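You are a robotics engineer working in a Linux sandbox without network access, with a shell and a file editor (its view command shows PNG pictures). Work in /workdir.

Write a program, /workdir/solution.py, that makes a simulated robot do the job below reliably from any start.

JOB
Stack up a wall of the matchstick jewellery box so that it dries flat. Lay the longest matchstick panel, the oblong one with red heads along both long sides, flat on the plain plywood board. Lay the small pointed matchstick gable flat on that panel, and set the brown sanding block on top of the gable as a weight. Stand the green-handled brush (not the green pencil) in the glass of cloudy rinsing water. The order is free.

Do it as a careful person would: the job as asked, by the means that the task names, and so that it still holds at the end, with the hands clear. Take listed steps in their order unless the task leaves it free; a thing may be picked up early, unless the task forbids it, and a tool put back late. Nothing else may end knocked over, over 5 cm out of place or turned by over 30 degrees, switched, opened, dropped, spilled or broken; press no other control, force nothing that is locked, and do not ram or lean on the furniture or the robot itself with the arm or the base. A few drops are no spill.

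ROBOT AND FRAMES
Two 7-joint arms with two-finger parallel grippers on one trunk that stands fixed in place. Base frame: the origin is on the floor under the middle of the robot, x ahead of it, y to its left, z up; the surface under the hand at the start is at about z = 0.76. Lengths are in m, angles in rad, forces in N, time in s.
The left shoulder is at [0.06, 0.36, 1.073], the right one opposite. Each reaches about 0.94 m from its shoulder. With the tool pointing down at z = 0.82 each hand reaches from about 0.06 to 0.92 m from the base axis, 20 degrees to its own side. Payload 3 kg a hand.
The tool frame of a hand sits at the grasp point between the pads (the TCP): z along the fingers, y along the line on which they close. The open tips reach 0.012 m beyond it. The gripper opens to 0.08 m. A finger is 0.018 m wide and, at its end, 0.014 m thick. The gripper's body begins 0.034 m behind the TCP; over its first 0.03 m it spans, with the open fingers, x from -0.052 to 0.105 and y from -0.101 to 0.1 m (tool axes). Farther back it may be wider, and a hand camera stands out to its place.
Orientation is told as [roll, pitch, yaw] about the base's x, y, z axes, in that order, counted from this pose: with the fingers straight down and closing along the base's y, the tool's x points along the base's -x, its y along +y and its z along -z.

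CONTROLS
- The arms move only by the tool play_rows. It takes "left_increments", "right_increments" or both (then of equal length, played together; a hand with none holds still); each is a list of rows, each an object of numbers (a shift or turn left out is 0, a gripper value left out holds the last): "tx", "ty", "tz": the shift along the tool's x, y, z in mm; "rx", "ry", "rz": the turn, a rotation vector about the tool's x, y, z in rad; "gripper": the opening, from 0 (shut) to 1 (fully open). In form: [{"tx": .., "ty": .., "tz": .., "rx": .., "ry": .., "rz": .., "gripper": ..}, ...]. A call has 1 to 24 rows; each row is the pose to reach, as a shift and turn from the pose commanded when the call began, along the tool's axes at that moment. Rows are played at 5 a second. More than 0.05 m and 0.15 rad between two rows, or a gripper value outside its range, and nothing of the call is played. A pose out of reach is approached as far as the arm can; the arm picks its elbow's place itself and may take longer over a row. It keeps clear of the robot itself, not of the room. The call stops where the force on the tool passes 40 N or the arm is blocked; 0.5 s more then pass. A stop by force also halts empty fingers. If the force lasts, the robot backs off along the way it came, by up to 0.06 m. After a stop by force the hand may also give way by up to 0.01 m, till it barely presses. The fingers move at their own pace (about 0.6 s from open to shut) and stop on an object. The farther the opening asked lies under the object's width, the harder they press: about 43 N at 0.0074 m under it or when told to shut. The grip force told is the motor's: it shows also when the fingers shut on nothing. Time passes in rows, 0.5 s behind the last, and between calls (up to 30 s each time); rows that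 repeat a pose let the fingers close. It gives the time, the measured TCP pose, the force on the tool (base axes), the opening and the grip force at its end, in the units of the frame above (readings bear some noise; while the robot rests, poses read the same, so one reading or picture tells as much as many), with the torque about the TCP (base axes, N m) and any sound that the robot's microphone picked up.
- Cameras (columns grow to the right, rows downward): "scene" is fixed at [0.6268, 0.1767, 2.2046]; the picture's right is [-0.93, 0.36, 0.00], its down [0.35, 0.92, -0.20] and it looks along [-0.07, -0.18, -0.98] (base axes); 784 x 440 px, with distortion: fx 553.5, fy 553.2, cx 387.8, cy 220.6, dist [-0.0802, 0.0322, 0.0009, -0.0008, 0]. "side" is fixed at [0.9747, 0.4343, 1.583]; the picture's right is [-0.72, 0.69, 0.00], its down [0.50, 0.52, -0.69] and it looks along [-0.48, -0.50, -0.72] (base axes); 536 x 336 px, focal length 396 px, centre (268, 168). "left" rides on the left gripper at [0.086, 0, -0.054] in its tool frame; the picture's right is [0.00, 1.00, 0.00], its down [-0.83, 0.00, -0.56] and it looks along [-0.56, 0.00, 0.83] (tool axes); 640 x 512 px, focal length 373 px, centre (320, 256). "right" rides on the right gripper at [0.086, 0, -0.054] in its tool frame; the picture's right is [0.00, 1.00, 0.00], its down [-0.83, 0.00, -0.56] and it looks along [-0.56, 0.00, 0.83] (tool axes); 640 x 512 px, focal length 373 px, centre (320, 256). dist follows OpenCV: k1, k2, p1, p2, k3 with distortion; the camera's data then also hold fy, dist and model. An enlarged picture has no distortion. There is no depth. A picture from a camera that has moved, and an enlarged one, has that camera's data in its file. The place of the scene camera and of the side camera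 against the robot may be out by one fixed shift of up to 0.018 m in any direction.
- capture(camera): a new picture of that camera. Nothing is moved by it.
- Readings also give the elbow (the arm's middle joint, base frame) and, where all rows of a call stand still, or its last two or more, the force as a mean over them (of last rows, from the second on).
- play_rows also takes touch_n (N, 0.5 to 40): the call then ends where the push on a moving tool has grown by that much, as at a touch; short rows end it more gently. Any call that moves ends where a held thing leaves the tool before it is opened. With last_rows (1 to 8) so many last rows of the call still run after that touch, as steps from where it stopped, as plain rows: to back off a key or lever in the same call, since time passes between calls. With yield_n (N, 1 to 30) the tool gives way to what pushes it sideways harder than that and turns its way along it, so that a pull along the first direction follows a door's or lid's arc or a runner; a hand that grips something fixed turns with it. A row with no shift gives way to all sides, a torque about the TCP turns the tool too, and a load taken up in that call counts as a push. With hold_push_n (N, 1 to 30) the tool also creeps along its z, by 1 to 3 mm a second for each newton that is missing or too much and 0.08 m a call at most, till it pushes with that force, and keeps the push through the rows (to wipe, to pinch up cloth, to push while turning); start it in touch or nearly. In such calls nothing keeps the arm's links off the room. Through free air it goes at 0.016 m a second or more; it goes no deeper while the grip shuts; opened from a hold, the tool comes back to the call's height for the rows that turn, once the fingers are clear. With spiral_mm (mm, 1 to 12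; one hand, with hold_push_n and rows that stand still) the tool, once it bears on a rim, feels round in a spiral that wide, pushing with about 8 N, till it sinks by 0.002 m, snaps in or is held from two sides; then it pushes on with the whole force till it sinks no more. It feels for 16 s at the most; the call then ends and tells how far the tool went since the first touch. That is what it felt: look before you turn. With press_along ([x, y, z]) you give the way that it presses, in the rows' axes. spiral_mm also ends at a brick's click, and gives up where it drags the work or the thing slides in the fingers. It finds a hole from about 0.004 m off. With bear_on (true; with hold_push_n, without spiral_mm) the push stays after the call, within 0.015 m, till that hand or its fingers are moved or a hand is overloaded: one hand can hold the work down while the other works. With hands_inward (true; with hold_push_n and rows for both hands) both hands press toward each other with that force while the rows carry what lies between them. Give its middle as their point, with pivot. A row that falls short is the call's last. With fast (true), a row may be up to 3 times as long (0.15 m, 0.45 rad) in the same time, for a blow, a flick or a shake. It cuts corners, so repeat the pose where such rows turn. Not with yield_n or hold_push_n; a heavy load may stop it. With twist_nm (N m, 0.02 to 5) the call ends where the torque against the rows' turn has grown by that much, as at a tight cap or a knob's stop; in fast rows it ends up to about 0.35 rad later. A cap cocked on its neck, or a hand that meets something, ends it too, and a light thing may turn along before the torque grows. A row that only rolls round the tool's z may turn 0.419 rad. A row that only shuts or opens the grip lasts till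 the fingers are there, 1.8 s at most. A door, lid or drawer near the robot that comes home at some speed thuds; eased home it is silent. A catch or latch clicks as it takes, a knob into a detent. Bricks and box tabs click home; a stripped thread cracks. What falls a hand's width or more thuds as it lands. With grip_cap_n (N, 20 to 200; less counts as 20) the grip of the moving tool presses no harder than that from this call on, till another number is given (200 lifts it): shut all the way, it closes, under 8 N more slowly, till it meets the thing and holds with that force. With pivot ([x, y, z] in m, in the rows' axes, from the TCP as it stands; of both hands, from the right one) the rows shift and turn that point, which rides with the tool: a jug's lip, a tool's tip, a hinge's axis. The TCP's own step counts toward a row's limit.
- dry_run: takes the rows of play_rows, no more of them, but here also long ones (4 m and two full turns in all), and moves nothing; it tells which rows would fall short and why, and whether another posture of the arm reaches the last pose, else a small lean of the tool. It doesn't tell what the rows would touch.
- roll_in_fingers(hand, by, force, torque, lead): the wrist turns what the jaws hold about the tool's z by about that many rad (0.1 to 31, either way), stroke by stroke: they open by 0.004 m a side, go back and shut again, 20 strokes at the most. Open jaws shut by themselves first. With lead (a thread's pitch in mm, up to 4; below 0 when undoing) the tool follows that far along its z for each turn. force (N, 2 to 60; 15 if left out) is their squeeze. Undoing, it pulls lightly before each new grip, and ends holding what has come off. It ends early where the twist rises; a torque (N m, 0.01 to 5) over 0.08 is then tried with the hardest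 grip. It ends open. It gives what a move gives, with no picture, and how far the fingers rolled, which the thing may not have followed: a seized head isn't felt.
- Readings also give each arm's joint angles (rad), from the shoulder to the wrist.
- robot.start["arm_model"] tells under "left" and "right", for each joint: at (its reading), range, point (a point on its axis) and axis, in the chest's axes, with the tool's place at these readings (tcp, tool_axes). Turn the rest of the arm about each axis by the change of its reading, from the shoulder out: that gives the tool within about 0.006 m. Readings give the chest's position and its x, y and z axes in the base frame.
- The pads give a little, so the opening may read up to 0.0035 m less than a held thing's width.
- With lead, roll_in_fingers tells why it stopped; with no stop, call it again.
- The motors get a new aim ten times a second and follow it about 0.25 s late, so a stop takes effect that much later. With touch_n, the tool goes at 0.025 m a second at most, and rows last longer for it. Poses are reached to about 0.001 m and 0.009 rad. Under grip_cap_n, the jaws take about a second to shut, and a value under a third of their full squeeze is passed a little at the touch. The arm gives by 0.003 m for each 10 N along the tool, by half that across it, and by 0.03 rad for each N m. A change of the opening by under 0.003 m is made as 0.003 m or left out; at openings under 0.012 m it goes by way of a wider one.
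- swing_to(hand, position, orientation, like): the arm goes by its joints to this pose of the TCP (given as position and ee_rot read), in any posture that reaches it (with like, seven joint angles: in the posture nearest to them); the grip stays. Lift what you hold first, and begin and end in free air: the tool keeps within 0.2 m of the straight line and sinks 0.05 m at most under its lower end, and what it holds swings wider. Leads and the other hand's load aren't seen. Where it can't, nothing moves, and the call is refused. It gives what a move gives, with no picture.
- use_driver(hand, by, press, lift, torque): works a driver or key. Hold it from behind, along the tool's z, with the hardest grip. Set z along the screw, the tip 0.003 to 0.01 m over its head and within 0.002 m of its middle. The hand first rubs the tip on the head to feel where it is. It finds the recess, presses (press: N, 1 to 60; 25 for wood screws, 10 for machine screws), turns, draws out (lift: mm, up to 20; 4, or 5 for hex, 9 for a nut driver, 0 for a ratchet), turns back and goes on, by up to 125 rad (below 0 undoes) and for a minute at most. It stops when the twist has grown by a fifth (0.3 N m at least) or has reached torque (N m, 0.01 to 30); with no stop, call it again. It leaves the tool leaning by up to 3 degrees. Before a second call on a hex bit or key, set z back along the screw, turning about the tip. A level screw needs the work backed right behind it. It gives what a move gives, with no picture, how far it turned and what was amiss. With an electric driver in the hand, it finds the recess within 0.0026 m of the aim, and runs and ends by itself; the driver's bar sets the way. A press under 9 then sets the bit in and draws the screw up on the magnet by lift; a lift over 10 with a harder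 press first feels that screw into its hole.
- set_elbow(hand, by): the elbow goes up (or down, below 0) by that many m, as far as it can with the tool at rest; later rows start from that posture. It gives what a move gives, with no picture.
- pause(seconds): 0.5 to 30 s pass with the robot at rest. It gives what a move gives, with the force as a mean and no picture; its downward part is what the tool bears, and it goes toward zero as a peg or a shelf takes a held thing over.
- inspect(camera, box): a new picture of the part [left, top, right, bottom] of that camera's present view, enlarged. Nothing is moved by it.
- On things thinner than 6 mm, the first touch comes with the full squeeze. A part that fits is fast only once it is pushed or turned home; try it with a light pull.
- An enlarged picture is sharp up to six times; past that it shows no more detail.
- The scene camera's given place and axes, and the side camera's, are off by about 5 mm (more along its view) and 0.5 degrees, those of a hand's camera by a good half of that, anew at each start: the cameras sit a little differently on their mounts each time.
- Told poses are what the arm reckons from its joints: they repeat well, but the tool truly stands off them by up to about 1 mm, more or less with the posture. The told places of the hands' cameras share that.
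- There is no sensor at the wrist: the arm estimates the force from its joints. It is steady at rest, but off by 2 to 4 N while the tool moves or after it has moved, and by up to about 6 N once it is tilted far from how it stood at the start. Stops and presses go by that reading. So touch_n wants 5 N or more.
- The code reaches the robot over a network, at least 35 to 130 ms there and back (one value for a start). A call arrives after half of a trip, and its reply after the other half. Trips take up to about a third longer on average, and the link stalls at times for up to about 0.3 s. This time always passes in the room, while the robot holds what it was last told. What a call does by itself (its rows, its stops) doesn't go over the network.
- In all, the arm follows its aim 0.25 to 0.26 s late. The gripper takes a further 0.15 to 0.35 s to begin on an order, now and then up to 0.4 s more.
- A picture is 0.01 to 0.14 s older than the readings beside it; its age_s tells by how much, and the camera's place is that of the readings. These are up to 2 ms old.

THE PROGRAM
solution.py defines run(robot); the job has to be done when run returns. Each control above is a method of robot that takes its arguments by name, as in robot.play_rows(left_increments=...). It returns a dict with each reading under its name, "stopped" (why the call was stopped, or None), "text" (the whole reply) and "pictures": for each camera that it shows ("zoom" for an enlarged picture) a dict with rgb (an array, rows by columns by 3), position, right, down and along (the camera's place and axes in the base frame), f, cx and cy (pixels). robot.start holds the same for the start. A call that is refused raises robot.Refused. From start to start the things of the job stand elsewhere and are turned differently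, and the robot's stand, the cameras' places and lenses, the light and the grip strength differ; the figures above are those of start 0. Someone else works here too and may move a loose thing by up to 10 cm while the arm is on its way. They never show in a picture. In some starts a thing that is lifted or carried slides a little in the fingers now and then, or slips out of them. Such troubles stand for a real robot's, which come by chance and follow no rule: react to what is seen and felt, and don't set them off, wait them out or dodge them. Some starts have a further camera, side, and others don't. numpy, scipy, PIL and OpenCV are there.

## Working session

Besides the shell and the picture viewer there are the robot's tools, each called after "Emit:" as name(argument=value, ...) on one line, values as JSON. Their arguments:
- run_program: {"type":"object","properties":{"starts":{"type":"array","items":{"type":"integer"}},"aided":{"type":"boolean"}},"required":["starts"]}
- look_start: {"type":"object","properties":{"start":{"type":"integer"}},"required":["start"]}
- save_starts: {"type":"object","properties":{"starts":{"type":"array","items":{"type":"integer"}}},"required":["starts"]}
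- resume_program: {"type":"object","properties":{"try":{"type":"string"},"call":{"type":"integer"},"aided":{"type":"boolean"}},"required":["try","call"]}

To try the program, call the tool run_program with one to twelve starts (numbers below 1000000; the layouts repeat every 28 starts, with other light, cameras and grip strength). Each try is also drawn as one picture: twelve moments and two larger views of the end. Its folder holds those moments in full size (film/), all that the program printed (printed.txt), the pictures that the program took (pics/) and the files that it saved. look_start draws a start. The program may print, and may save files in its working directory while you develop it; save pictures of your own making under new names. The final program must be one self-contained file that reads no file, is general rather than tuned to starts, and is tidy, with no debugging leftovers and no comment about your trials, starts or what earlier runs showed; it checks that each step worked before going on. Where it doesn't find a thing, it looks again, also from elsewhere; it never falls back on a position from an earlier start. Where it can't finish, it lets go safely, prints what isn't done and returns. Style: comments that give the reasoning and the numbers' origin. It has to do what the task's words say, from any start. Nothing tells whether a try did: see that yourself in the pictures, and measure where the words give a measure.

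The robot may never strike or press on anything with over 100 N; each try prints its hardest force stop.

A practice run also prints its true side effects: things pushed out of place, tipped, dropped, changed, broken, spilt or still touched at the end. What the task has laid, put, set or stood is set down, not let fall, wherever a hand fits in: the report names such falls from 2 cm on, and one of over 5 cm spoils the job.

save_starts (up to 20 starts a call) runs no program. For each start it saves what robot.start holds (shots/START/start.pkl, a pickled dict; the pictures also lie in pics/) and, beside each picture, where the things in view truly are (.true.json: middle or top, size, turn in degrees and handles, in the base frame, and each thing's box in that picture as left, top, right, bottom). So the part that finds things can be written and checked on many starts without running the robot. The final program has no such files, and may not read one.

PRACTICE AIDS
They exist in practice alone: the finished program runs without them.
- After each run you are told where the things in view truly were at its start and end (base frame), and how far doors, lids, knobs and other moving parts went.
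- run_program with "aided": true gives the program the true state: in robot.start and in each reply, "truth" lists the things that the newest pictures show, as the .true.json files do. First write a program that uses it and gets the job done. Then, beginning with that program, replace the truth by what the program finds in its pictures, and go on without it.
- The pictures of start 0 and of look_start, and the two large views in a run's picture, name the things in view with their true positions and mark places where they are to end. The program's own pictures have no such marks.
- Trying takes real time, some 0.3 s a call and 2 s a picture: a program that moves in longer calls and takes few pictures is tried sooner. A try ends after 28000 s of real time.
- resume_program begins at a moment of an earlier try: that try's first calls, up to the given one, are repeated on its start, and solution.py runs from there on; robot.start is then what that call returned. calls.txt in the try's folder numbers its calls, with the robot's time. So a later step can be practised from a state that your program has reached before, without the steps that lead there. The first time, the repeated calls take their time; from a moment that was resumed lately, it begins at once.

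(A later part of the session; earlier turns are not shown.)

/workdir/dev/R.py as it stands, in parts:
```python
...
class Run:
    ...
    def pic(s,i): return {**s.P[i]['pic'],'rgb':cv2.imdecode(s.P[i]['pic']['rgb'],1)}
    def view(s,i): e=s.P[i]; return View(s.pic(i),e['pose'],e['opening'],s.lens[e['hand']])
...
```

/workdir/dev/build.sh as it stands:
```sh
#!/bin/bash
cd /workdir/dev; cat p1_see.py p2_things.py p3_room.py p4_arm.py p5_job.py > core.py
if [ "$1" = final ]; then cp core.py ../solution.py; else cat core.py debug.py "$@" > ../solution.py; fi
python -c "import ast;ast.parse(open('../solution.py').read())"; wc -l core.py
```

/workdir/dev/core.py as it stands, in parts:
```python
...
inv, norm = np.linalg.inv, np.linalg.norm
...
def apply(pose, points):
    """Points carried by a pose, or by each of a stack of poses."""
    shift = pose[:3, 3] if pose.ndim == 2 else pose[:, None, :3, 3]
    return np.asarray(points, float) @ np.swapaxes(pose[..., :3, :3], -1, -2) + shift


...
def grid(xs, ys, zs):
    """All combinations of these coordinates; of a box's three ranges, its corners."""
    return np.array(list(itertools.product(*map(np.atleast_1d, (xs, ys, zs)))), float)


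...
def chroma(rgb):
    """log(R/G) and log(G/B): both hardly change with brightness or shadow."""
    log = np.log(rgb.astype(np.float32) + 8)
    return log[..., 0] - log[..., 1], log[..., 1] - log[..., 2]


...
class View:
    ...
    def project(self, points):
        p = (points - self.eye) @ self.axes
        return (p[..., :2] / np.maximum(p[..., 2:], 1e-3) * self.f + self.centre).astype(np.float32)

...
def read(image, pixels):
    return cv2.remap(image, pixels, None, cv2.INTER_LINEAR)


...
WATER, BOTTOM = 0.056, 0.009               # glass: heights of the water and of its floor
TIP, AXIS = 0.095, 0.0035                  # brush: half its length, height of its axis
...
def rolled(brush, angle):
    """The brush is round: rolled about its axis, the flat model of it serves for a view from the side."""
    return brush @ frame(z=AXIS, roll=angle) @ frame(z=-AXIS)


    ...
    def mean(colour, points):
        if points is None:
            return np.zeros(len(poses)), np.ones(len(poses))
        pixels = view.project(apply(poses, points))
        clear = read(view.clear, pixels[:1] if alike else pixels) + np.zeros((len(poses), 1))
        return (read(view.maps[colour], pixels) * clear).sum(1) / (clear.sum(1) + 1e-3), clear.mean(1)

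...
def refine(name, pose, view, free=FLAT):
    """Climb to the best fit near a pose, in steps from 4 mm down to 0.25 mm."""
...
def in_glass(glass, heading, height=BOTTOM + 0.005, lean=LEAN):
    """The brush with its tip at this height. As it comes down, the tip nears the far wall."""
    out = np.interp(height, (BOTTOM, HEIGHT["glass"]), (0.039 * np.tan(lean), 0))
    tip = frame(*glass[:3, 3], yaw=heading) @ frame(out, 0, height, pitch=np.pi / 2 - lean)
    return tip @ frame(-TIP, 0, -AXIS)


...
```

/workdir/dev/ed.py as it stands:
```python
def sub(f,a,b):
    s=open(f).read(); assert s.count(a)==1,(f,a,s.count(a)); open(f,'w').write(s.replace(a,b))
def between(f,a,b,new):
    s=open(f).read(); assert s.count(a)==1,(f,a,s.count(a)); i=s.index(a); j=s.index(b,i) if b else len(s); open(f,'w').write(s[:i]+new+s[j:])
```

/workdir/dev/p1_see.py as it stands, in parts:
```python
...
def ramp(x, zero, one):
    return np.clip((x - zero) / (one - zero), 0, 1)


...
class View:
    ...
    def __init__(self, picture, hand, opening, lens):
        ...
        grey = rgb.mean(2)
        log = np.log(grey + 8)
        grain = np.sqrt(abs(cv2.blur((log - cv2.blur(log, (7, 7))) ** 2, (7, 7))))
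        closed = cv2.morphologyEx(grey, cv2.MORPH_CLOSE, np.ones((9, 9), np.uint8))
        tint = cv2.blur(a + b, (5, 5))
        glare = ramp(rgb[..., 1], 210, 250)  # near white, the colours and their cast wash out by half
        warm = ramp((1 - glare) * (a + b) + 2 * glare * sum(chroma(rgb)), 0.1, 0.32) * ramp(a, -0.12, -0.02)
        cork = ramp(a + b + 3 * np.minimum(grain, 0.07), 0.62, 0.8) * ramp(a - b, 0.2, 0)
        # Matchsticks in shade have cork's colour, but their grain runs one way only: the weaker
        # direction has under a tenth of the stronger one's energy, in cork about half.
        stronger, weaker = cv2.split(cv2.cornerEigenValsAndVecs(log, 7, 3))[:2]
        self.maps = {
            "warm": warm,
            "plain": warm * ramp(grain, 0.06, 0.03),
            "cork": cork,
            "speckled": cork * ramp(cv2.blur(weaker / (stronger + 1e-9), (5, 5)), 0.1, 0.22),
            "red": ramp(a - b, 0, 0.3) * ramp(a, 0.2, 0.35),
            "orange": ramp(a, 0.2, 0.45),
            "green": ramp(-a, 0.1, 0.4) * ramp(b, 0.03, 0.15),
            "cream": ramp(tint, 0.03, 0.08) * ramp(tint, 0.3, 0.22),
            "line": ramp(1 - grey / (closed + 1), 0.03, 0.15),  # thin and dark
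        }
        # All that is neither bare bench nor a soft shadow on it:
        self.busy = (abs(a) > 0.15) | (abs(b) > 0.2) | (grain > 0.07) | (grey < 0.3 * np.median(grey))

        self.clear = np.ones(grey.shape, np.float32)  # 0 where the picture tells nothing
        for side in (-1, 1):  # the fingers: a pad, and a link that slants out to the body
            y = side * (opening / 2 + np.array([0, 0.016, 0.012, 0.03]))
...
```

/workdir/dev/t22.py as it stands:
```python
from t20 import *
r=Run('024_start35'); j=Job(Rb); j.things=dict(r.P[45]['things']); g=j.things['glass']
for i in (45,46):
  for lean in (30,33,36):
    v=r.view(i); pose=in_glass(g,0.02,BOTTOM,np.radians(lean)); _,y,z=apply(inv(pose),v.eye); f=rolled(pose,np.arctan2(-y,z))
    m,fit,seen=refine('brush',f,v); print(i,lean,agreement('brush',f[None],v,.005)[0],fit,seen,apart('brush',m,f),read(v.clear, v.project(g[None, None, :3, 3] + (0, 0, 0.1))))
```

```bash
cd /workdir/dev && cat > t25.py <<'EOF'
from R import *
for d,i in (('024_start35',45),('022_start24',31),('022_start23',31),('022_start20',68)):
    r=Run(d); v=r.view(i); g=r.P[i]['things']['glass']; t=r.P[i]['truth']['glue brush']
    pose=in_glass(g,np.radians(t['yaw']),BOTTOM,np.radians(36)); _,y,z=apply(inv(pose),v.eye); f=refine('brush',rolled(pose,np.arctan2(-y,z)),v)[0]
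    rgb=cv2.GaussianBlur(r.pic(i)['rgb'].astype(np.float32),(0,0),.7); a,b=(c-k for c,k in zip(chroma(rgb),r.lens[r.P[i]['hand']].cast))
    px=v.project(apply(f,grid(np.linspace(-.088,.048,10),np.linspace(-.006,.006,13),AXIS)))[None]
    A,B=read(a,px).reshape(10,13),read(b,px).reshape(10,13); k=A.argmin(1)
    print(d,'a',A[range(10),k].round(2),'\n    b',B[range(10),k].round(2),'bg',A[:,0].mean().round(2),B[:,0].mean().round(2))
EOF
python t25.py; cat t15.py
```

```text
024_start35 a [-0.13 -0.21 -0.22 -0.28 -0.18 -0.27 -0.32 -0.26 -0.12  0.02] 
    b [0.16 0.2  0.21 0.25 0.26 0.29 0.27 0.3  0.21 0.06] bg 0.01 0.02
022_start24 a [ 0.01 -0.09  0.01 -0.   -0.18 -0.24 -0.44 -0.54 -0.63 -0.58] 
    b [0.01 0.09 0.36 0.55 0.5  0.23 0.36 0.41 0.5  0.49] bg 0.04 0.08
022_start23 a [ 0.01 -0.2  -0.32 -0.17 -0.35 -0.45 -0.62 -0.77 -0.85 -0.64] 
    b [0.03 0.21 0.34 0.72 0.56 0.38 0.49 0.57 0.64 0.53] bg 0.03 0.09
022_start20 a [-0.22 -0.25 -0.28 -0.4  -0.43 -0.57 -0.47 -0.28  0.01  0.01] 
    b [0.2  0.23 0.25 0.34 0.37 0.47 0.43 0.32 0.06 0.07] bg -0.0 0.04
from R import *
name=sys.argv[1]
def go(tag,V,tm):
    T=[];F=[]
    for i,v in enumerate(V):
        for c in guesses(name,v):
            p,fit,seen=refine(name,c,v,(0,1) if name=='glass' else FLAT); q=np.maximum(fit,0).prod()*seen.mean()**2; e=(p-tm)[:2,3]*1e3
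            (T if norm(e)<12 else F).append((round(q,2),i,fit.round(2),(e if norm(e)<12 else p[:2,3]).round(2)))
    T.sort(key=lambda f:-f[0])
    print(tag,[t[0] for t in T[:3]],T[0][2:] if T else '','F',*sorted(F,key=lambda f:-f[0])[:1])
for s in ['006_start0']+[f'009_start{s}' for s in (1,2,3,5,6)]+[f'010_start{s}' for s in (7,8,9,10,12,19,20,22)]:
    r=Run(s); go(s,[r.view(i) for i in range(8)],r.truth(7,name))
```

```bash
cd /workdir/dev && sed -i "s/^for s in \['006_start0'\].*/for s in [f'010_start{s}' for s in (7,8,9,10,12,19,20,22)]+[f'023_start{s}' for s in range(28,35)]+[f'024_start{s}' for s in range(35,40)]:/" t15.py && python t15.py brush > before.txt; cat > e11.py <<'EOF'
from ed import *
f='p1_see.py'
sub(f,'''            "green": ramp(-a, 0.1, 0.4) * ramp(b, 0.03, 0.15),
''','''            "green": cv2.morphologyEx(green, cv2.MORPH_CLOSE, np.ones((7, 7), np.uint8)),  # its gloss filled in
''')
sub(f,'''        # Matchsticks in shade''','''        green = ramp(-a, 0.06, 0.25) * ramp(b, 0.03, 0.15)  # from afar, blur leaves a thin handle a third of its colour
        # Matchsticks in shade''')
EOF
python e11.py && ./build.sh && python t15.py brush > after.txt; paste -d'\n' before.txt after.txt | cut -c1-170; python t22.py; python - <<'EOF'
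exec(open('/workdir/dev/R.py').read())
r=Run('024_start39')
for i in (51,74,86,109,121): print(refine('brush',r.P[i]['things']['brush'],r.view(i))[1].round(2),end=' ')
EOF
```

```text
1241 core.py
010_start7 [0.95, 0.85, 0.84] (array([0.95, 1.  , 1.  ]), array([1.  , 1.69])) F (0.19, 0, array([0.28, 0.67, 0.99]), array([ 0.63, -0.71]))
010_start7 [1.0, 1.0, 0.99] (array([1., 1., 1.]), array([0.38, 1.81])) F (0.23, 0, array([0.34, 0.67, 1.  ]), array([ 0.63, -0.7 ]))
010_start8 [0.91, 0.53, 0.21] (array([0.98, 0.93, 1.  ]), array([ 2.47, -1.17])) F (0.22, 0, array([0.34, 0.67, 0.97]), array([ 0.69, -0.66]))
010_start8 [1.0, 0.74, 0.18] (array([1., 1., 1.]), array([ 2.1 , -1.87])) F (0.23, 0, array([0.34, 0.67, 0.98]), array([ 0.69, -0.66]))
010_start9 [0.93, 0.89, 0.35] (array([0.97, 0.96, 1.  ]), array([-1.,  1.])) F (0.22, 0, array([0.34, 0.67, 0.97]), array([ 0.68, -0.65]))
010_start9 [1.0, 0.91, 0.66] (array([1., 1., 1.]), array([-0.51,  1.13])) F (0.23, 0, array([0.34, 0.67, 0.98]), array([ 0.69, -0.65]))
010_start10 [0.96, 0.79, 0.33] (array([1.  , 0.98, 0.98]), array([0.  , 1.25])) F (0.23, 0, array([0.34, 0.67, 1.  ]), array([ 0.69, -0.7 ]))
010_start10 [0.98, 0.86, 0.51] (array([1.  , 1.  , 0.98]), array([0.  , 1.25])) F (0.23, 0, array([0.34, 0.67, 1.  ]), array([ 0.69, -0.7 ]))
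010_start12 [0.88, 0.87, 0.8] (array([0.94, 0.94, 1.  ]), array([ 2.64, -4.48])) F (0.23, 0, array([0.34, 0.67, 1.  ]), array([ 0.68, -0.66]))
010_start12 [1.0, 1.0, 0.98] (array([1., 1., 1.]), array([ 1.47, -4.31])) F (0.23, 0, array([0.34, 0.67, 0.99]), array([ 0.68, -0.66]))
010_start19 [1.0, 0.96, 0.78] (array([1., 1., 1.]), array([ 0.99, -0.68])) F (0.23, 0, array([0.34, 0.67, 1.  ]), array([ 0.69, -0.6 ]))
010_start19 [1.0, 0.99, 0.8] (array([1., 1., 1.]), array([ 1.49, -0.66])) F (0.22, 0, array([0.33, 0.67, 1.  ]), array([ 0.69, -0.6 ]))
010_start20 [0.98, 0.97, 0.88] (array([0.99, 0.99, 1.  ]), array([-1.75,  0.15])) F (0.23, 0, array([0.34, 0.67, 0.99]), array([ 0.68, -0.65]))
010_start20 [1.0, 1.0, 0.98] (array([1., 1., 1.]), array([-0.73, -0.27])) F (0.22, 0, array([0.34, 0.67, 0.99]), array([ 0.68, -0.65]))
010_start22 [0.98, 0.96, 0.64] (array([0.99, 0.99, 1.  ]), array([ 0.01, -1.29])) F (0.23, 0, array([0.34, 0.67, 0.99]), array([ 0.69, -0.66]))
010_start22 [1.0, 0.97, 0.79] (array([1., 1., 1.]), array([ 0.26, -1.28])) F (0.23, 0, array([0.34, 0.67, 1.  ]), array([ 0.69, -0.65]))
023_start28 [0.96, 0.82, 0.78] (array([0.98, 0.98, 1.  ]), array([-2.55, -0.7 ])) F (0.22, 0, array([0.34, 0.67, 0.97]), array([ 0.68, -0.65]))
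023_start28 [1.0, 1.0, 0.96] (array([1., 1., 1.]), array([-1.91, -1.11])) F (0.23, 0, array([0.34, 0.67, 0.99]), array([ 0.68, -0.65]))
023_start29 [0.89, 0.88, 0.6] (array([0.98, 0.92, 0.99]), array([1.5 , 1.25])) F (0.23, 0, array([0.34, 0.67, 0.99]), array([ 0.69, -0.65]))
023_start29 [1.0, 0.91, 0.83] (array([1., 1., 1.]), array([0.5, 0.5])) F (0.23, 0, array([0.34, 0.67, 1.  ]), array([ 0.69, -0.65]))
023_start30 [0.88, 0.77, 0.73] (array([0.92, 0.96, 1.  ]), array([1.7 , 1.44])) F (0.23, 0, array([0.34, 0.67, 0.98]), array([ 0.68, -0.7 ]))
023_start30 [1.0, 1.0, 1.0] (array([1., 1., 1.]), array([1.13, 1.33])) F (0.23, 0, array([0.34, 0.67, 0.98]), array([ 0.68, -0.7 ]))
023_start31 [1.0, 0.99, 0.65] (array([1., 1., 1.]), array([-0.32, -1.09])) F (0.21, 0, array([0.33, 0.67, 0.97]), array([ 0.69, -0.6 ]))
023_start31 [1.0, 0.99, 0.79] (array([1., 1., 1.]), array([ 0.55, -0.78])) F (0.2, 0, array([0.31, 0.67, 0.97]), array([ 0.69, -0.6 ]))
023_start32 [0.99, 0.98, 0.61] (array([0.99, 0.99, 1.  ]), array([ 0.25, -0.95])) F (0.23, 0, array([0.34, 0.67, 1.  ]), array([ 0.68, -0.65]))
023_start32 [1.0, 0.99, 0.91] (array([1., 1., 1.]), array([ 0.25, -0.95])) F (0.23, 0, array([0.34, 0.67, 1.  ]), array([ 0.68, -0.65]))
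023_start33 [0.97, 0.61, 0.57] (array([1.  , 0.97, 1.  ]), array([-1.49,  0.51])) F (0.23, 0, array([0.34, 0.67, 0.99]), array([ 0.68, -0.65]))
023_start33 [0.99, 0.92, 0.89] (array([1.  , 1.  , 0.99]), array([-1.5 ,  0.76])) F (0.23, 0, array([0.34, 0.67, 1.  ]), array([ 0.68, -0.65]))
023_start34 [0.93, 0.85, 0.61] (array([0.93, 0.99, 1.  ]), array([-3.03, -2.5 ])) F (0.2, 0, array([0.31, 0.67, 1.  ]), array([ 0.73, -0.65]))
023_start34 [1.0, 0.98, 0.83] (array([1., 1., 1.]), array([-2.76, -2.74])) F (0.19, 0, array([0.29, 0.67, 1.  ]), array([ 0.73, -0.65]))
024_start35 [0.93, 0.83, 0.8] (array([0.93, 1.  , 1.  ]), array([ 2.68, -0.17])) F (0.05, 0, array([0.08, 0.67, 1.  ]), array([ 0.63, -0.72]))
024_start35 [1.0, 0.99, 0.98] (array([1., 1., 1.]), array([ 2.03, -0.06])) F (0.11, 4, array([0.16, 0.67, 0.98]), array([0.57, 0.46]))
024_start36 [0.97, 0.8, 0.2] (array([0.99, 0.98, 1.  ]), array([1.35, 0.64])) F (0.23, 0, array([0.34, 0.67, 1.  ]), array([ 0.68, -0.65]))
024_start36 [1.0, 0.97, 0.2] (array([1., 1., 1.]), array([1.17, 0.47])) F (0.23, 0, array([0.34, 0.67, 1.  ]), array([ 0.69, -0.65]))
024_start37 [0.94, 0.75, 0.35] (array([1.  , 0.96, 0.98]), array([-0.74, -1.34])) F (0.23, 0, array([0.34, 0.67, 1.  ]), array([ 0.69, -0.65]))
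024_start37 [1.0, 0.78, 0.65] (array([1., 1., 1.]), array([ 0.76, -1.26])) F (0.22, 0, array([0.34, 0.67, 0.96]), array([ 0.68, -0.65]))
024_start38 [0.95, 0.88, 0.36] (array([0.98, 0.97, 1.  ]), array([ 0.27, -1.98])) F (0.22, 0, array([0.34, 0.67, 0.97]), array([ 0.69, -0.71]))
024_start38 [1.0, 0.98, 0.7] (array([1., 1., 1.]), array([ 0.48, -1.99])) F (0.23, 0, array([0.34, 0.67, 1.  ]), array([ 0.69, -0.71]))
024_start39 [0.98, 0.97, 0.71] (array([1.  , 1.  , 0.98]), array([-0.52,  1.43])) F (0.23, 0, array([0.34, 0.67, 1.  ]), array([ 0.68, -0.65]))
024_start39 [0.99, 0.94, 0.91] (array([1., 1., 1.]), array([-0.25,  0.97])) F (0.23, 0, array([0.34, 0.67, 1.  ]), array([ 0.68, -0.65]))
45 30 [[0.043 0.    0.   ]] [0.673 0.465 0.   ] [1. 1. 1.] 0.021470152953669833 [[1.]]
45 33 [[0.268 0.    0.   ]] [0.565 0.145 0.   ] [1. 1. 1.] 0.007833855618308686 [[1.]]
45 36 [[0.637 0.119 0.   ]] [0.58  0.134 0.   ] [1. 1. 1.] 0.004839332294236672 [[1.]]
46 30 [[0.937 0.568 0.   ]] [0.937 0.333 0.   ] [1. 1. 1.] 0.0029328543975191738 [[1.]]
46 33 [[0.937 0.333 0.   ]] [0.937 0.666 0.   ] [1. 1. 1.] 0.011089092946798329 [[1.]]
46 36 [[0.937 0.333 0.   ]] [0.937 0.666 0.   ] [1. 1. 1.] 0.012083245603892134 [[1.]]
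[1. 1.] [0.99 0.95] [1. 1.] [1.   0.97] [1. 1.] 
```

```bash
cd /workdir/dev && cat build.sh && wc -l p*.py && cat p1_see.py
```

```text
#!/bin/bash
cd /workdir/dev; cat p1_see.py p2_things.py p3_room.py p4_arm.py p5_job.py > core.py
if [ "$1" = final ]; then cp core.py ../solution.py; else cat core.py debug.py "$@" > ../solution.py; fi
python -c "import ast;ast.parse(open('../solution.py').read())"; wc -l core.py
  228 p1_see.py
  183 p2_things.py
  152 p3_room.py
  139 p4_arm.py
  539 p5_job.py
   25 probe.py
 1266 total
"""Stack panel, gable and sanding block on the plywood board, and stand the brush in the glass.

The two hand cameras survey the bench, and a model of each thing is fitted to the pictures. Each
move is planned from those fits, checked by sight and touch, and done over if it went wrong.
"""
import collections
import contextlib
import copy
import itertools

import cv2
import numpy as np
from scipy.spatial.transform import Rotation

# ----------------------------------------------------------------------------------------------
# Geometry. Poses are 4 x 4 matrices in the base frame. A thing's origin is the middle of its
# underside, with x along its length. A hand's origin is the TCP, with the base's axes when roll,
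# pitch and yaw read zero: z runs up to the wrist, the jaws close along y, the camera is at -x.
# ----------------------------------------------------------------------------------------------
TABLE = 0.76   # given
TIPS = 0.0125  # fingertips beyond the TCP (given as 0.012; they touch the bench at 0.0125)
OPEN = 0.08    # full opening (given)
TOOL_AXES = np.diag([-1.0, 1.0, -1.0, 1.0])  # the robot's tool axes in the hand's (given)
CAMERA = np.array([-0.086, 0, 0.054])        # a camera's place on its hand (given)
inv, norm = np.linalg.inv, np.linalg.norm


def frames(numbers):
    """Pose (or stack of poses) from x, y, z, roll, pitch, yaw."""
    numbers = np.asarray(numbers, float)
    pose = np.zeros(numbers.shape[:-1] + (4, 4))
    pose[..., :3, :3] = Rotation.from_euler("xyz", numbers[..., 3:]).as_matrix()
    pose[..., :3, 3] = numbers[..., :3]
    pose[..., 3, 3] = 1
    return pose


def frame(x=0, y=0, z=0, roll=0, pitch=0, yaw=0):
    return frames((x, y, z, roll, pitch, yaw))


def numbers_of(pose):
    return np.r_[pose[:3, 3], Rotation.from_matrix(pose[:3, :3]).as_euler("xyz")]


def raised(pose, by):
    return frame(z=by) @ pose


def apply(pose, points):
    """Points carried by a pose, or by each of a stack of poses."""
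    shift = pose[:3, 3] if pose.ndim == 2 else pose[:, None, :3, 3]
    return np.asarray(points, float) @ np.swapaxes(pose[..., :3, :3], -1, -2) + shift


def wrap(angle, period=2 * np.pi):
    return (angle + period / 2) % period - period / 2


def ramp(x, zero, one):
    return np.clip((x - zero) / (one - zero), 0, 1)


def grid(xs, ys, zs):
    """All combinations of these coordinates; of a box's three ranges, its corners."""
    return np.array(list(itertools.product(*map(np.atleast_1d, (xs, ys, zs)))), float)


def ring(radius, z, n):
    angle = np.arange(n) * 2 * np.pi / n
    return np.c_[radius * np.cos(angle), radius * np.sin(angle), np.full(n, z)]


def at(points, z):
    return np.c_[points, np.broadcast_to(z, len(points))]


def bench(step):
    """The bench top within and just beyond the arms' reach, as an image of points."""
    xs, ys = np.arange(0.27, 1.1, step), np.arange(-0.8, 0.8, step)
    return np.dstack(np.broadcast_arrays(xs[:, None], ys, TABLE))


def hand_boxes(opening):
    """The hand as boxes of x, y, z ranges (from its given size and from pictures), fingertips first."""
    y = opening / 2
    return np.array([
        [(-0.009, 0.009), (y, y + 0.014), (-TIPS, 0.006)],
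        [(-0.009, 0.009), (-y - 0.014, -y), (-TIPS, 0.006)],
        [(-0.011, 0.011), (y + 0.004, y + 0.027), (0.006, 0.034)],
        [(-0.011, 0.011), (-y - 0.027, -y - 0.004), (0.006, 0.034)],
        [(-0.02, 0.02), (-0.101, 0.101), (0.034, 0.11)],    # body
        [(-0.108, -0.03), (-0.013, 0.013), (0.046, 0.09)],  # camera on its strut
        [(0.02, 0.052), (-0.016, 0.016), (0.041, 0.08)],    # plate opposite the camera
        [(-0.045, 0.045), (-0.045, 0.045), (0.11, 0.25)],   # wrist
    ])


# ----------------------------------------------------------------------------------------------
# Pictures
# ----------------------------------------------------------------------------------------------
def chroma(rgb):
    """log(R/G) and log(G/B): both hardly change with brightness or shadow."""
    log = np.log(rgb.astype(np.float32) + 8)
    return log[..., 0] - log[..., 1], log[..., 1] - log[..., 2]


class Lens:
    """What is peculiar to one hand camera: its colour cast and how it really sits on its mount.

    The jaws clear the panel by under 3 mm a side, and the told mount is off by as much. The black
    pads of the open fingers are in every picture, so their place in it gives the true mount.
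    """
    # The pads as a camera sees them that sits exactly as told (the mean of many mountings):
    BULGE_DEPTH = 0.1058    # depth of their innermost bulges, which are OPEN apart
    EDGE = (0.0286, 0.097)  # their front edges: down, depth
    EDGE_SPAN = 345         # pixels between the middles of those two edges

    def __init__(self, pictures):
        self.shift, self.roll = np.zeros(3), 0.0
        above_fingers = np.concatenate([p["rgb"][:340] for p in pictures])
        (a, b), light = chroma(above_fingers), above_fingers.mean(2)
        grey = (abs(a) < 0.25) & (abs(b) < 0.2) & (light > 70) & (light < 235)  # mostly the bench
        self.cast = (np.median(a[grey]), np.median(b[grey])) if grey.any() else (0.0, 0.0)

        # Only the pads stay dark when each pixel takes its brightest value of all pictures.
        brightest = np.max([p["rgb"].max(2) for p in pictures], 0)
        pads = [self.pad(brightest, left, side) for left, side in ((70, 1), (410, -1))]
        if None in pads:
            return
        (u0, v0), (u1, v1) = pads
        f, cx, cy = (pictures[0][k] for k in ("f", "cx", "cy"))
        roll = (v1 - v0) / self.EDGE_SPAN
        middle = (u0 + u1) / 2 - cx + roll * ((v0 + v1) / 2 + 35 - cy)  # bulges: 35 px lower
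        depth = OPEN * f / (u1 - u0)
        along = self.BULGE_DEPTH - depth
        down = self.EDGE[0] - ((v0 + v1) / 2 - cy) / f * (self.EDGE[1] - along)
        shift = np.array([-middle / f * depth, down, along])
        if norm(shift) < 0.012 and abs(roll) < 0.02:  # four times the given error: more is a misreading
            self.shift, self.roll = shift, roll

    @staticmethod
    def pad(image, left, side):
        """Column of a pad's inner bulge and row of its front edge, to a quarter of a pixel."""
        part = cv2.resize(image[315:445, left:left + 160], None, fx=4, fy=4)
        dark = (part < 0.55 * np.median(part[:60])).astype(np.uint8)
        dark = cv2.morphologyEx(dark, cv2.MORPH_OPEN, np.ones((9, 9), np.uint8))
        count, labels, stats, _ = cv2.connectedComponentsWithStats(dark)
        if count < 2:
            return None
        blob = labels == 1 + np.argmax(stats[1:, cv2.CC_STAT_AREA])
        top = np.median(np.sort(blob.argmax(0)[blob.any(0)])[:120])
        rows = blob[int(top) + 90:int(top) + 190]
        rows = rows[rows.any(1)]
        if len(rows) < 40:
            return None
        inner = rows.shape[1] - rows[:, ::-1].argmax(1) if side > 0 else rows.argmax(1)
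        return left + side * np.median(np.sort(side * inner)[-40:]) / 4, 315 + top / 4


class View:
    """One picture of a hand camera, with maps (0 to 1) of the colours that the job's things have."""

    def __init__(self, picture, hand, opening, lens):
        axes = np.stack([picture[k] for k in ("right", "down", "along")], 1)
        self.eye = apply(hand, CAMERA) + axes @ lens.shift
        self.axes = axes @ frame(yaw=-lens.roll)[:3, :3]
        self.f, self.centre = picture["f"], np.array([picture["cx"], picture["cy"]]) - 0.5

        # (a, b) against the bench, as measured: wood (0.15, 0.33), cork (0.27, 0.50), match heads
        # (1.2, 0.2), bristles (0.8, 0.6), green paint (-0.8, 0.55), cloudy water (0.04, 0.09).
        # Grain, the local spread of log brightness: plywood under 0.03, cork 0.04 to 0.2.
        rgb = cv2.GaussianBlur(picture["rgb"].astype(np.float32), (0, 0), 0.7)
        a, b = (c - cast for c, cast in zip(chroma(rgb), lens.cast))
        grey = rgb.mean(2)
        log = np.log(grey + 8)
        grain = np.sqrt(abs(cv2.blur((log - cv2.blur(log, (7, 7))) ** 2, (7, 7))))
        closed = cv2.morphologyEx(grey, cv2.MORPH_CLOSE, np.ones((9, 9), np.uint8))
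        tint = cv2.blur(a + b, (5, 5))
        glare = ramp(rgb[..., 1], 210, 250)  # near white, the colours and their cast wash out by half
        warm = ramp((1 - glare) * (a + b) + 2 * glare * sum(chroma(rgb)), 0.1, 0.32) * ramp(a, -0.12, -0.02)
        cork = ramp(a + b + 3 * np.minimum(grain, 0.07), 0.62, 0.8) * ramp(a - b, 0.2, 0)
        green = ramp(-a, 0.06, 0.25) * ramp(b, 0.03, 0.15)  # from afar, blur leaves a thin handle a third of its colour
        # Matchsticks in shade have cork's colour, but their grain runs one way only: the weaker
        # direction has under a tenth of the stronger one's energy, in cork about half.
        stronger, weaker = cv2.split(cv2.cornerEigenValsAndVecs(log, 7, 3))[:2]
        self.maps = {
            "warm": warm,
            "plain": warm * ramp(grain, 0.06, 0.03),
            "cork": cork,
            "speckled": cork * ramp(cv2.blur(weaker / (stronger + 1e-9), (5, 5)), 0.1, 0.22),
            "red": ramp(a - b, 0, 0.3) * ramp(a, 0.2, 0.35),
            "orange": ramp(a, 0.2, 0.45),
            "green": cv2.morphologyEx(green, cv2.MORPH_CLOSE, np.ones((7, 7), np.uint8)),  # its gloss filled in
            "cream": ramp(tint, 0.03, 0.08) * ramp(tint, 0.3, 0.22),
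            "line": ramp(1 - grey / (closed + 1), 0.03, 0.15),  # thin and dark
        }
        # All that is neither bare bench nor a soft shadow on it:
        self.busy = (abs(a) > 0.15) | (abs(b) > 0.2) | (grain > 0.07) | (grey < 0.3 * np.median(grey))

        self.clear = np.ones(grey.shape, np.float32)  # 0 where the picture tells nothing
        for side in (-1, 1):  # the fingers: a pad, and a link that slants out to the body
            y = side * (opening / 2 + np.array([0, 0.016, 0.012, 0.03]))
            self.hide(apply(hand, np.r_[grid((-0.01, 0.01), y[:2], (-TIPS, 0.006)),
                                        grid((-0.012, 0.012), y[2:], 0.034)]))

    def project(self, points):
        p = (points - self.eye) @ self.axes
        return (p[..., :2] / np.maximum(p[..., 2:], 1e-3) * self.f + self.centre).astype(np.float32)

    def hide(self, points):
        hull = cv2.convexHull(np.clip(self.project(points), -20000, 20000).astype(np.int32))
        cv2.fillConvexPoly(self.clear, hull, 0)
        cv2.polylines(self.clear, [hull], True, 0, 5)

    def without(self, solids):
        """This view with the outlines of these solids (sets of points) taken out."""
        view = copy.copy(self)
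        view.clear = self.clear.copy()
        for points in solids:
            view.hide(points)
        return view


def read(image, pixels):
    return cv2.remap(image, pixels, None, cv2.INTER_LINEAR)
```

```bash
cd /workdir/dev && cat p2_things.py
```

```text
# ----------------------------------------------------------------------------------------------
# The things. Their sizes are measured in close pictures and by the opening of the jaws.
# ----------------------------------------------------------------------------------------------
def oblong(length, width):
    return np.array([(-1, -1), (1, -1), (1, 1), (-1, 1)]) * (length / 2, width / 2)


STACK = ("board", "panel", "gable", "block")  # from the bottom up
THINGS = STACK + ("glass", "brush")
OUTLINE = {
    "board": oblong(0.150, 0.080),
    "panel": oblong(0.148, 0.0755),
    # About its centre of area, with the apex along y: a straight foot and two bowed slopes.
    "gable": np.array([(-0.035, -0.018), (0.035, -0.018), (0.0365, -0.01), (0.019, 0.0123),
                       (0, 0.0325), (-0.019, 0.0123), (-0.0365, -0.01)]),
    "block": oblong(0.110, 0.062),
    "glass": ring(0.0365, 0, 16)[:, :2],
    "brush": oblong(0.190, 0.007),  # bristles at +x
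}
HEIGHT = dict(board=0.004, panel=0.005, gable=0.003, block=0.030, glass=0.085, brush=0.007)
HEADS = np.array([(0.035, -0.012), (0.017, 0.0105), (0, 0.0295), (-0.017, 0.0105), (-0.035, -0.012)])
RIM, BORE = 0.0345, 0.0325                 # glass: radius of its rim and of the water
WATER, BOTTOM = 0.056, 0.009               # glass: heights of the water and of its floor
TIP, AXIS = 0.095, 0.0035                  # brush: half its length, height of its axis
# The colour at each thing's middle, that point's height, and how far round it the colour reaches:
CORE = dict(board=("plain", 0.004, 0.022), panel=("warm", 0.005, 0.024), gable=("warm", 0.003, 0.008),
            block=("cork", 0.03, 0.016), glass=("cream", WATER, 0.012), brush=("green", AXIS, 0))


def solid(name):
    return np.r_[at(OUTLINE[name], 0), at(OUTLINE[name], HEIGHT[name])]


def apart(name, pose, other):
    """How far a thing's corners are from where they would be in another pose."""
    return norm(apply(pose, solid(name)) - apply(other, solid(name)), axis=1).max()


def rolled(brush, angle):
    """The brush is round: rolled about its axis, the flat model of it serves for a view from the side."""
    return brush @ frame(z=AXIS, roll=angle) @ frame(z=-AXIS)


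def along(path, n):
    """n points on each leg of a path, short of its corners, and the normals to its right."""
    legs = np.diff(path, axis=0)
    points = path[:-1, None] + legs[:, None] * np.linspace(0.1, 0.9, n)[:, None]
    normals = legs[:, ::-1] * (1, -1) / norm(legs, axis=1)[:, None]
    return points.reshape(-1, 2), np.repeat(normals, n, 0)


def silhouette(name, sides, margin, n, eye):
    """Points just in and just off a box: at the foot of a side that faces the eye, else at its top."""
    points, normals = (p.reshape(4, n, 2)[list(sides)].reshape(-1, 2)
                       for p in along(OUTLINE[name][[0, 1, 2, 3, 0]], n))
    facing = 0.5 if eye is None else ((eye[:2] - points) * normals).sum(1) > 0
    z = HEIGHT[name] * np.interp(facing, (0, 1), (0.9, 0.15))  # the edges are rounded
    return at(points - margin * normals, z), at(points + margin * normals, z)


def cues(name, margin, n, eye, on_bench):
    """What tells a thing from all others: (colour, points that have it, points that do not).

    The points lie `margin` to both sides of its edges, about n to an edge. An edge of wood only
    shows against the bench, so it is no cue for a thing that is stacked or carried.
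    """
    top, both = HEIGHT[name], np.array([-1, 1])
    if name == "block" and not on_bench:  # seen at a slant its sides look streaky, so its top tells
        return [("speckled", at(silhouette(name, sides, margin + 0.002, n, eye)[0][:, :2], top),
                 silhouette(name, sides, margin, n, eye)[1]) for sides in ((0, 2), (1, 3))]
    if name in ("board", "block"):
        edge, face = ("warm", "plain") if name == "board" else ("cork", "cork")
        if eye is None:  # its sides show in the picture, by how much is not known yet
            margin += top / 7
        x, y = OUTLINE[name][2] - 0.01
        return [(edge, *silhouette(name, (0, 2), margin, n, eye)),
                (edge, *silhouette(name, (1, 3), margin, n, eye)),
                (face, grid(np.linspace(-x, x, n), (-y, 0, y), top), None)]
    if name == "panel":  # the two square panels side by side look alike, but for their gap
        x, bands, z = np.linspace(-0.066, 0.066, 2 * n), 0.0355 * both, top - 0.001
        marks = [("red", grid(x, bands, z), grid(x[::2], np.r_[bands - 0.002 - margin, bands + 0.002 + margin], z)),
                 ("warm", grid(np.linspace(-0.012, 0.012, n), 0.026 * both, top), None)]
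        if on_bench:
            return marks + [("warm", *silhouette(name, sides, margin, n, eye)) for sides in ((0, 2), (1, 3))]
        return marks + [("red", grid((0.0735 - margin) * both, bands, z), grid((0.0735 + margin) * both, bands, z))]
    if name == "gable":
        line, normals = along(HEADS, n // 2 + 1)
        aside, foot = (0.002 + margin) * normals, np.linspace(-0.024, 0.024, n)
        slopes = [("red", at(line[k], top), at(np.r_[(line + aside)[k], (line - aside)[k], [(x, -0.018 - margin)]], top))
                  for k, x in ((line[:, 0] > 0, 0.038), (line[:, 0] < 0, -0.038))]
        return slopes + [("warm", grid(foot, -0.018 + margin, top), grid(foot, -0.018 - margin, top))] * int(on_bench)
    if name == "brush":  # unlike the pencil: a long bare ferrule, and nothing beyond the green butt
        x = np.linspace(-0.088, 0.048, 2 * n)
        radius = np.interp(x, (-TIP, 0.02), (0.002, 0.0042))
        flanks = [at(np.r_[np.c_[x, y], np.c_[x, -y]], AXIS) for y in (np.maximum(radius - margin, 0), radius + margin)]
        ends = [np.r_[grid(-TIP + by, 0, AXIS), grid(0.051 - by, 0.0015 * both, 0.008)] for by in (2 * margin, -2 * margin)]
        bare = np.r_[np.linspace(0.06, 0.076, n), np.linspace(-0.107, -0.098, n)]
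        bristles = ("orange", grid((0.087, 0.091), 0, AXIS), grid(bare, 0, AXIS))
        low = eye is not None and eye[2] < 0.12  # then the ferrule hides the bristles
        return [("green", *flanks), ("green", *ends), bristles][:2 if low else 3]
    rim, out = ring(RIM, top - 0.001, 4 * n), ring(1, 0, 4 * n)
    if eye is None:
        return [("line", rim, rim + (0.001 + margin) * out), ("cream", ring(0.022, WATER, 2 * n), ring(0.07, WATER, 2 * n))]
    # The water's outline is its surface on the far side of the glass, and its floor on the near side.
    near = out @ eye > BORE
    water = at(BORE * out[:, :2], np.where(near, BOTTOM + 0.002, WATER))
    out[:, 2] = np.where(near, -1, 1) * norm(eye[:2]) / norm(eye)
    return [("cream", water - (0.001 + margin) * out, water + (0.001 + margin) * out),
            ("cream", ring(0.015, WATER, n), None), ("line", rim, rim + (0.001 + margin) * out)]


def agreement(name, poses, view, margin, n=8, alike=True):
    """For each pose and cue: how well the view bears it out (1 fully, 0 not), and the share seen.

    Poses that are `alike` lie near the first one, and its hidden points count for none of them;
    else a fit would be drawn to where more of the thing can be seen.
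    """
    eye = apply(inv(poses[0]), view.eye) if alike else None

    def mean(colour, points):
        if points is None:
            return np.zeros(len(poses)), np.ones(len(poses))
        pixels = view.project(apply(poses, points))
        clear = read(view.clear, pixels[:1] if alike else pixels) + np.zeros((len(poses), 1))
        return (read(view.maps[colour], pixels) * clear).sum(1) / (clear.sum(1) + 1e-3), clear.mean(1)

    fit, seen = [], []
    for colour, inside, outside in cues(name, margin, n, eye, poses[0, 2, 3] < TABLE + 0.002):
        (has, seen_inside), (has_not, seen_outside) = mean(colour, inside), mean(colour, outside)
        seen.append(np.minimum(seen_inside, seen_outside))
        fit.append((has - has_not) * (seen[-1] > 0.02))
    return np.transpose(fit), np.transpose(seen)


FLAT, PINCHED = (0, 1, 5), (0, 1, 2, 4, 5)  # which of its six numbers change: lying, in the jaws


def refine(name, pose, view, free=FLAT):
    """Climb to the best fit near a pose, in steps from 4 mm down to 0.25 mm."""
    moves = np.zeros((3 ** len(free), 6))
    moves[:, free] = list(itertools.product((0, -1, 1), repeat=len(free)))
    moves[:, 3:] /= abs(OUTLINE[name]).max()  # so a turn moves its far end as far as a shift does
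    step = 0.004
    for _ in range(40):
        poses = pose @ frames(moves * step)
        score = sum(agreement(name, poses, view, margin)[0].sum(1) for margin in (0.0006 + step / 2, 0.0012 + step))
        best = np.argmax(score - 0.003 * np.count_nonzero(moves, axis=1))  # in a tie, stay
        pose = poses[best]
        if best == 0:
            step /= 2
        if step < 0.0002:
            break
    fit, seen = agreement(name, pose[None], view, 0.004)
    return pose, fit[0], seen[0]


def guesses(name, view):
    """The three likeliest poses, in one view, of a thing that lies on the bench."""
    colour, level, radius = CORE[name]
    step = 0.002 if name in ("glass", "brush") else 0.003  # under the width of their thinnest cue
    spots = bench(step)
    pixels = view.project(spots + (0, 0, level))
    coloured, hidden = read(view.maps[colour], pixels) > 0.5, read(view.clear, pixels) < 0.5
    size = 2 * round(radius / step) + 1
    spots = spots[coloured & (cv2.blur((coloured | hidden) * 1.0, (size, size)) > 0.85)]
    if not len(spots):
        return []
    spots = spots[::len(spots) // 8000 + 1]
    turn, count = dict(glass=(0, 1), gable=(2 * np.pi, 36), brush=(2 * np.pi, 180)).get(name, (np.pi, 36))
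    best, poses = np.zeros(len(spots)), np.zeros((len(spots), 4, 4))
    for yaw in np.arange(count) * turn / count:
        turned = np.repeat(frame(yaw=yaw)[None], len(spots), 0)
        turned[:, :3, 3] = spots
        fit, seen = agreement(name, turned, view, 0.004, n=4, alike=False)
        score = (fit * np.sqrt(seen)).sum(1)
        poses[score > best], best = turned[score > best], np.maximum(best, score)
    found = []
    while len(found) < 3 and best.max() > 1:
        found.append(poses[np.argmax(best)])
        best[norm(spots - found[-1][:3, 3], axis=1) < 0.03] = 0
    return found
```

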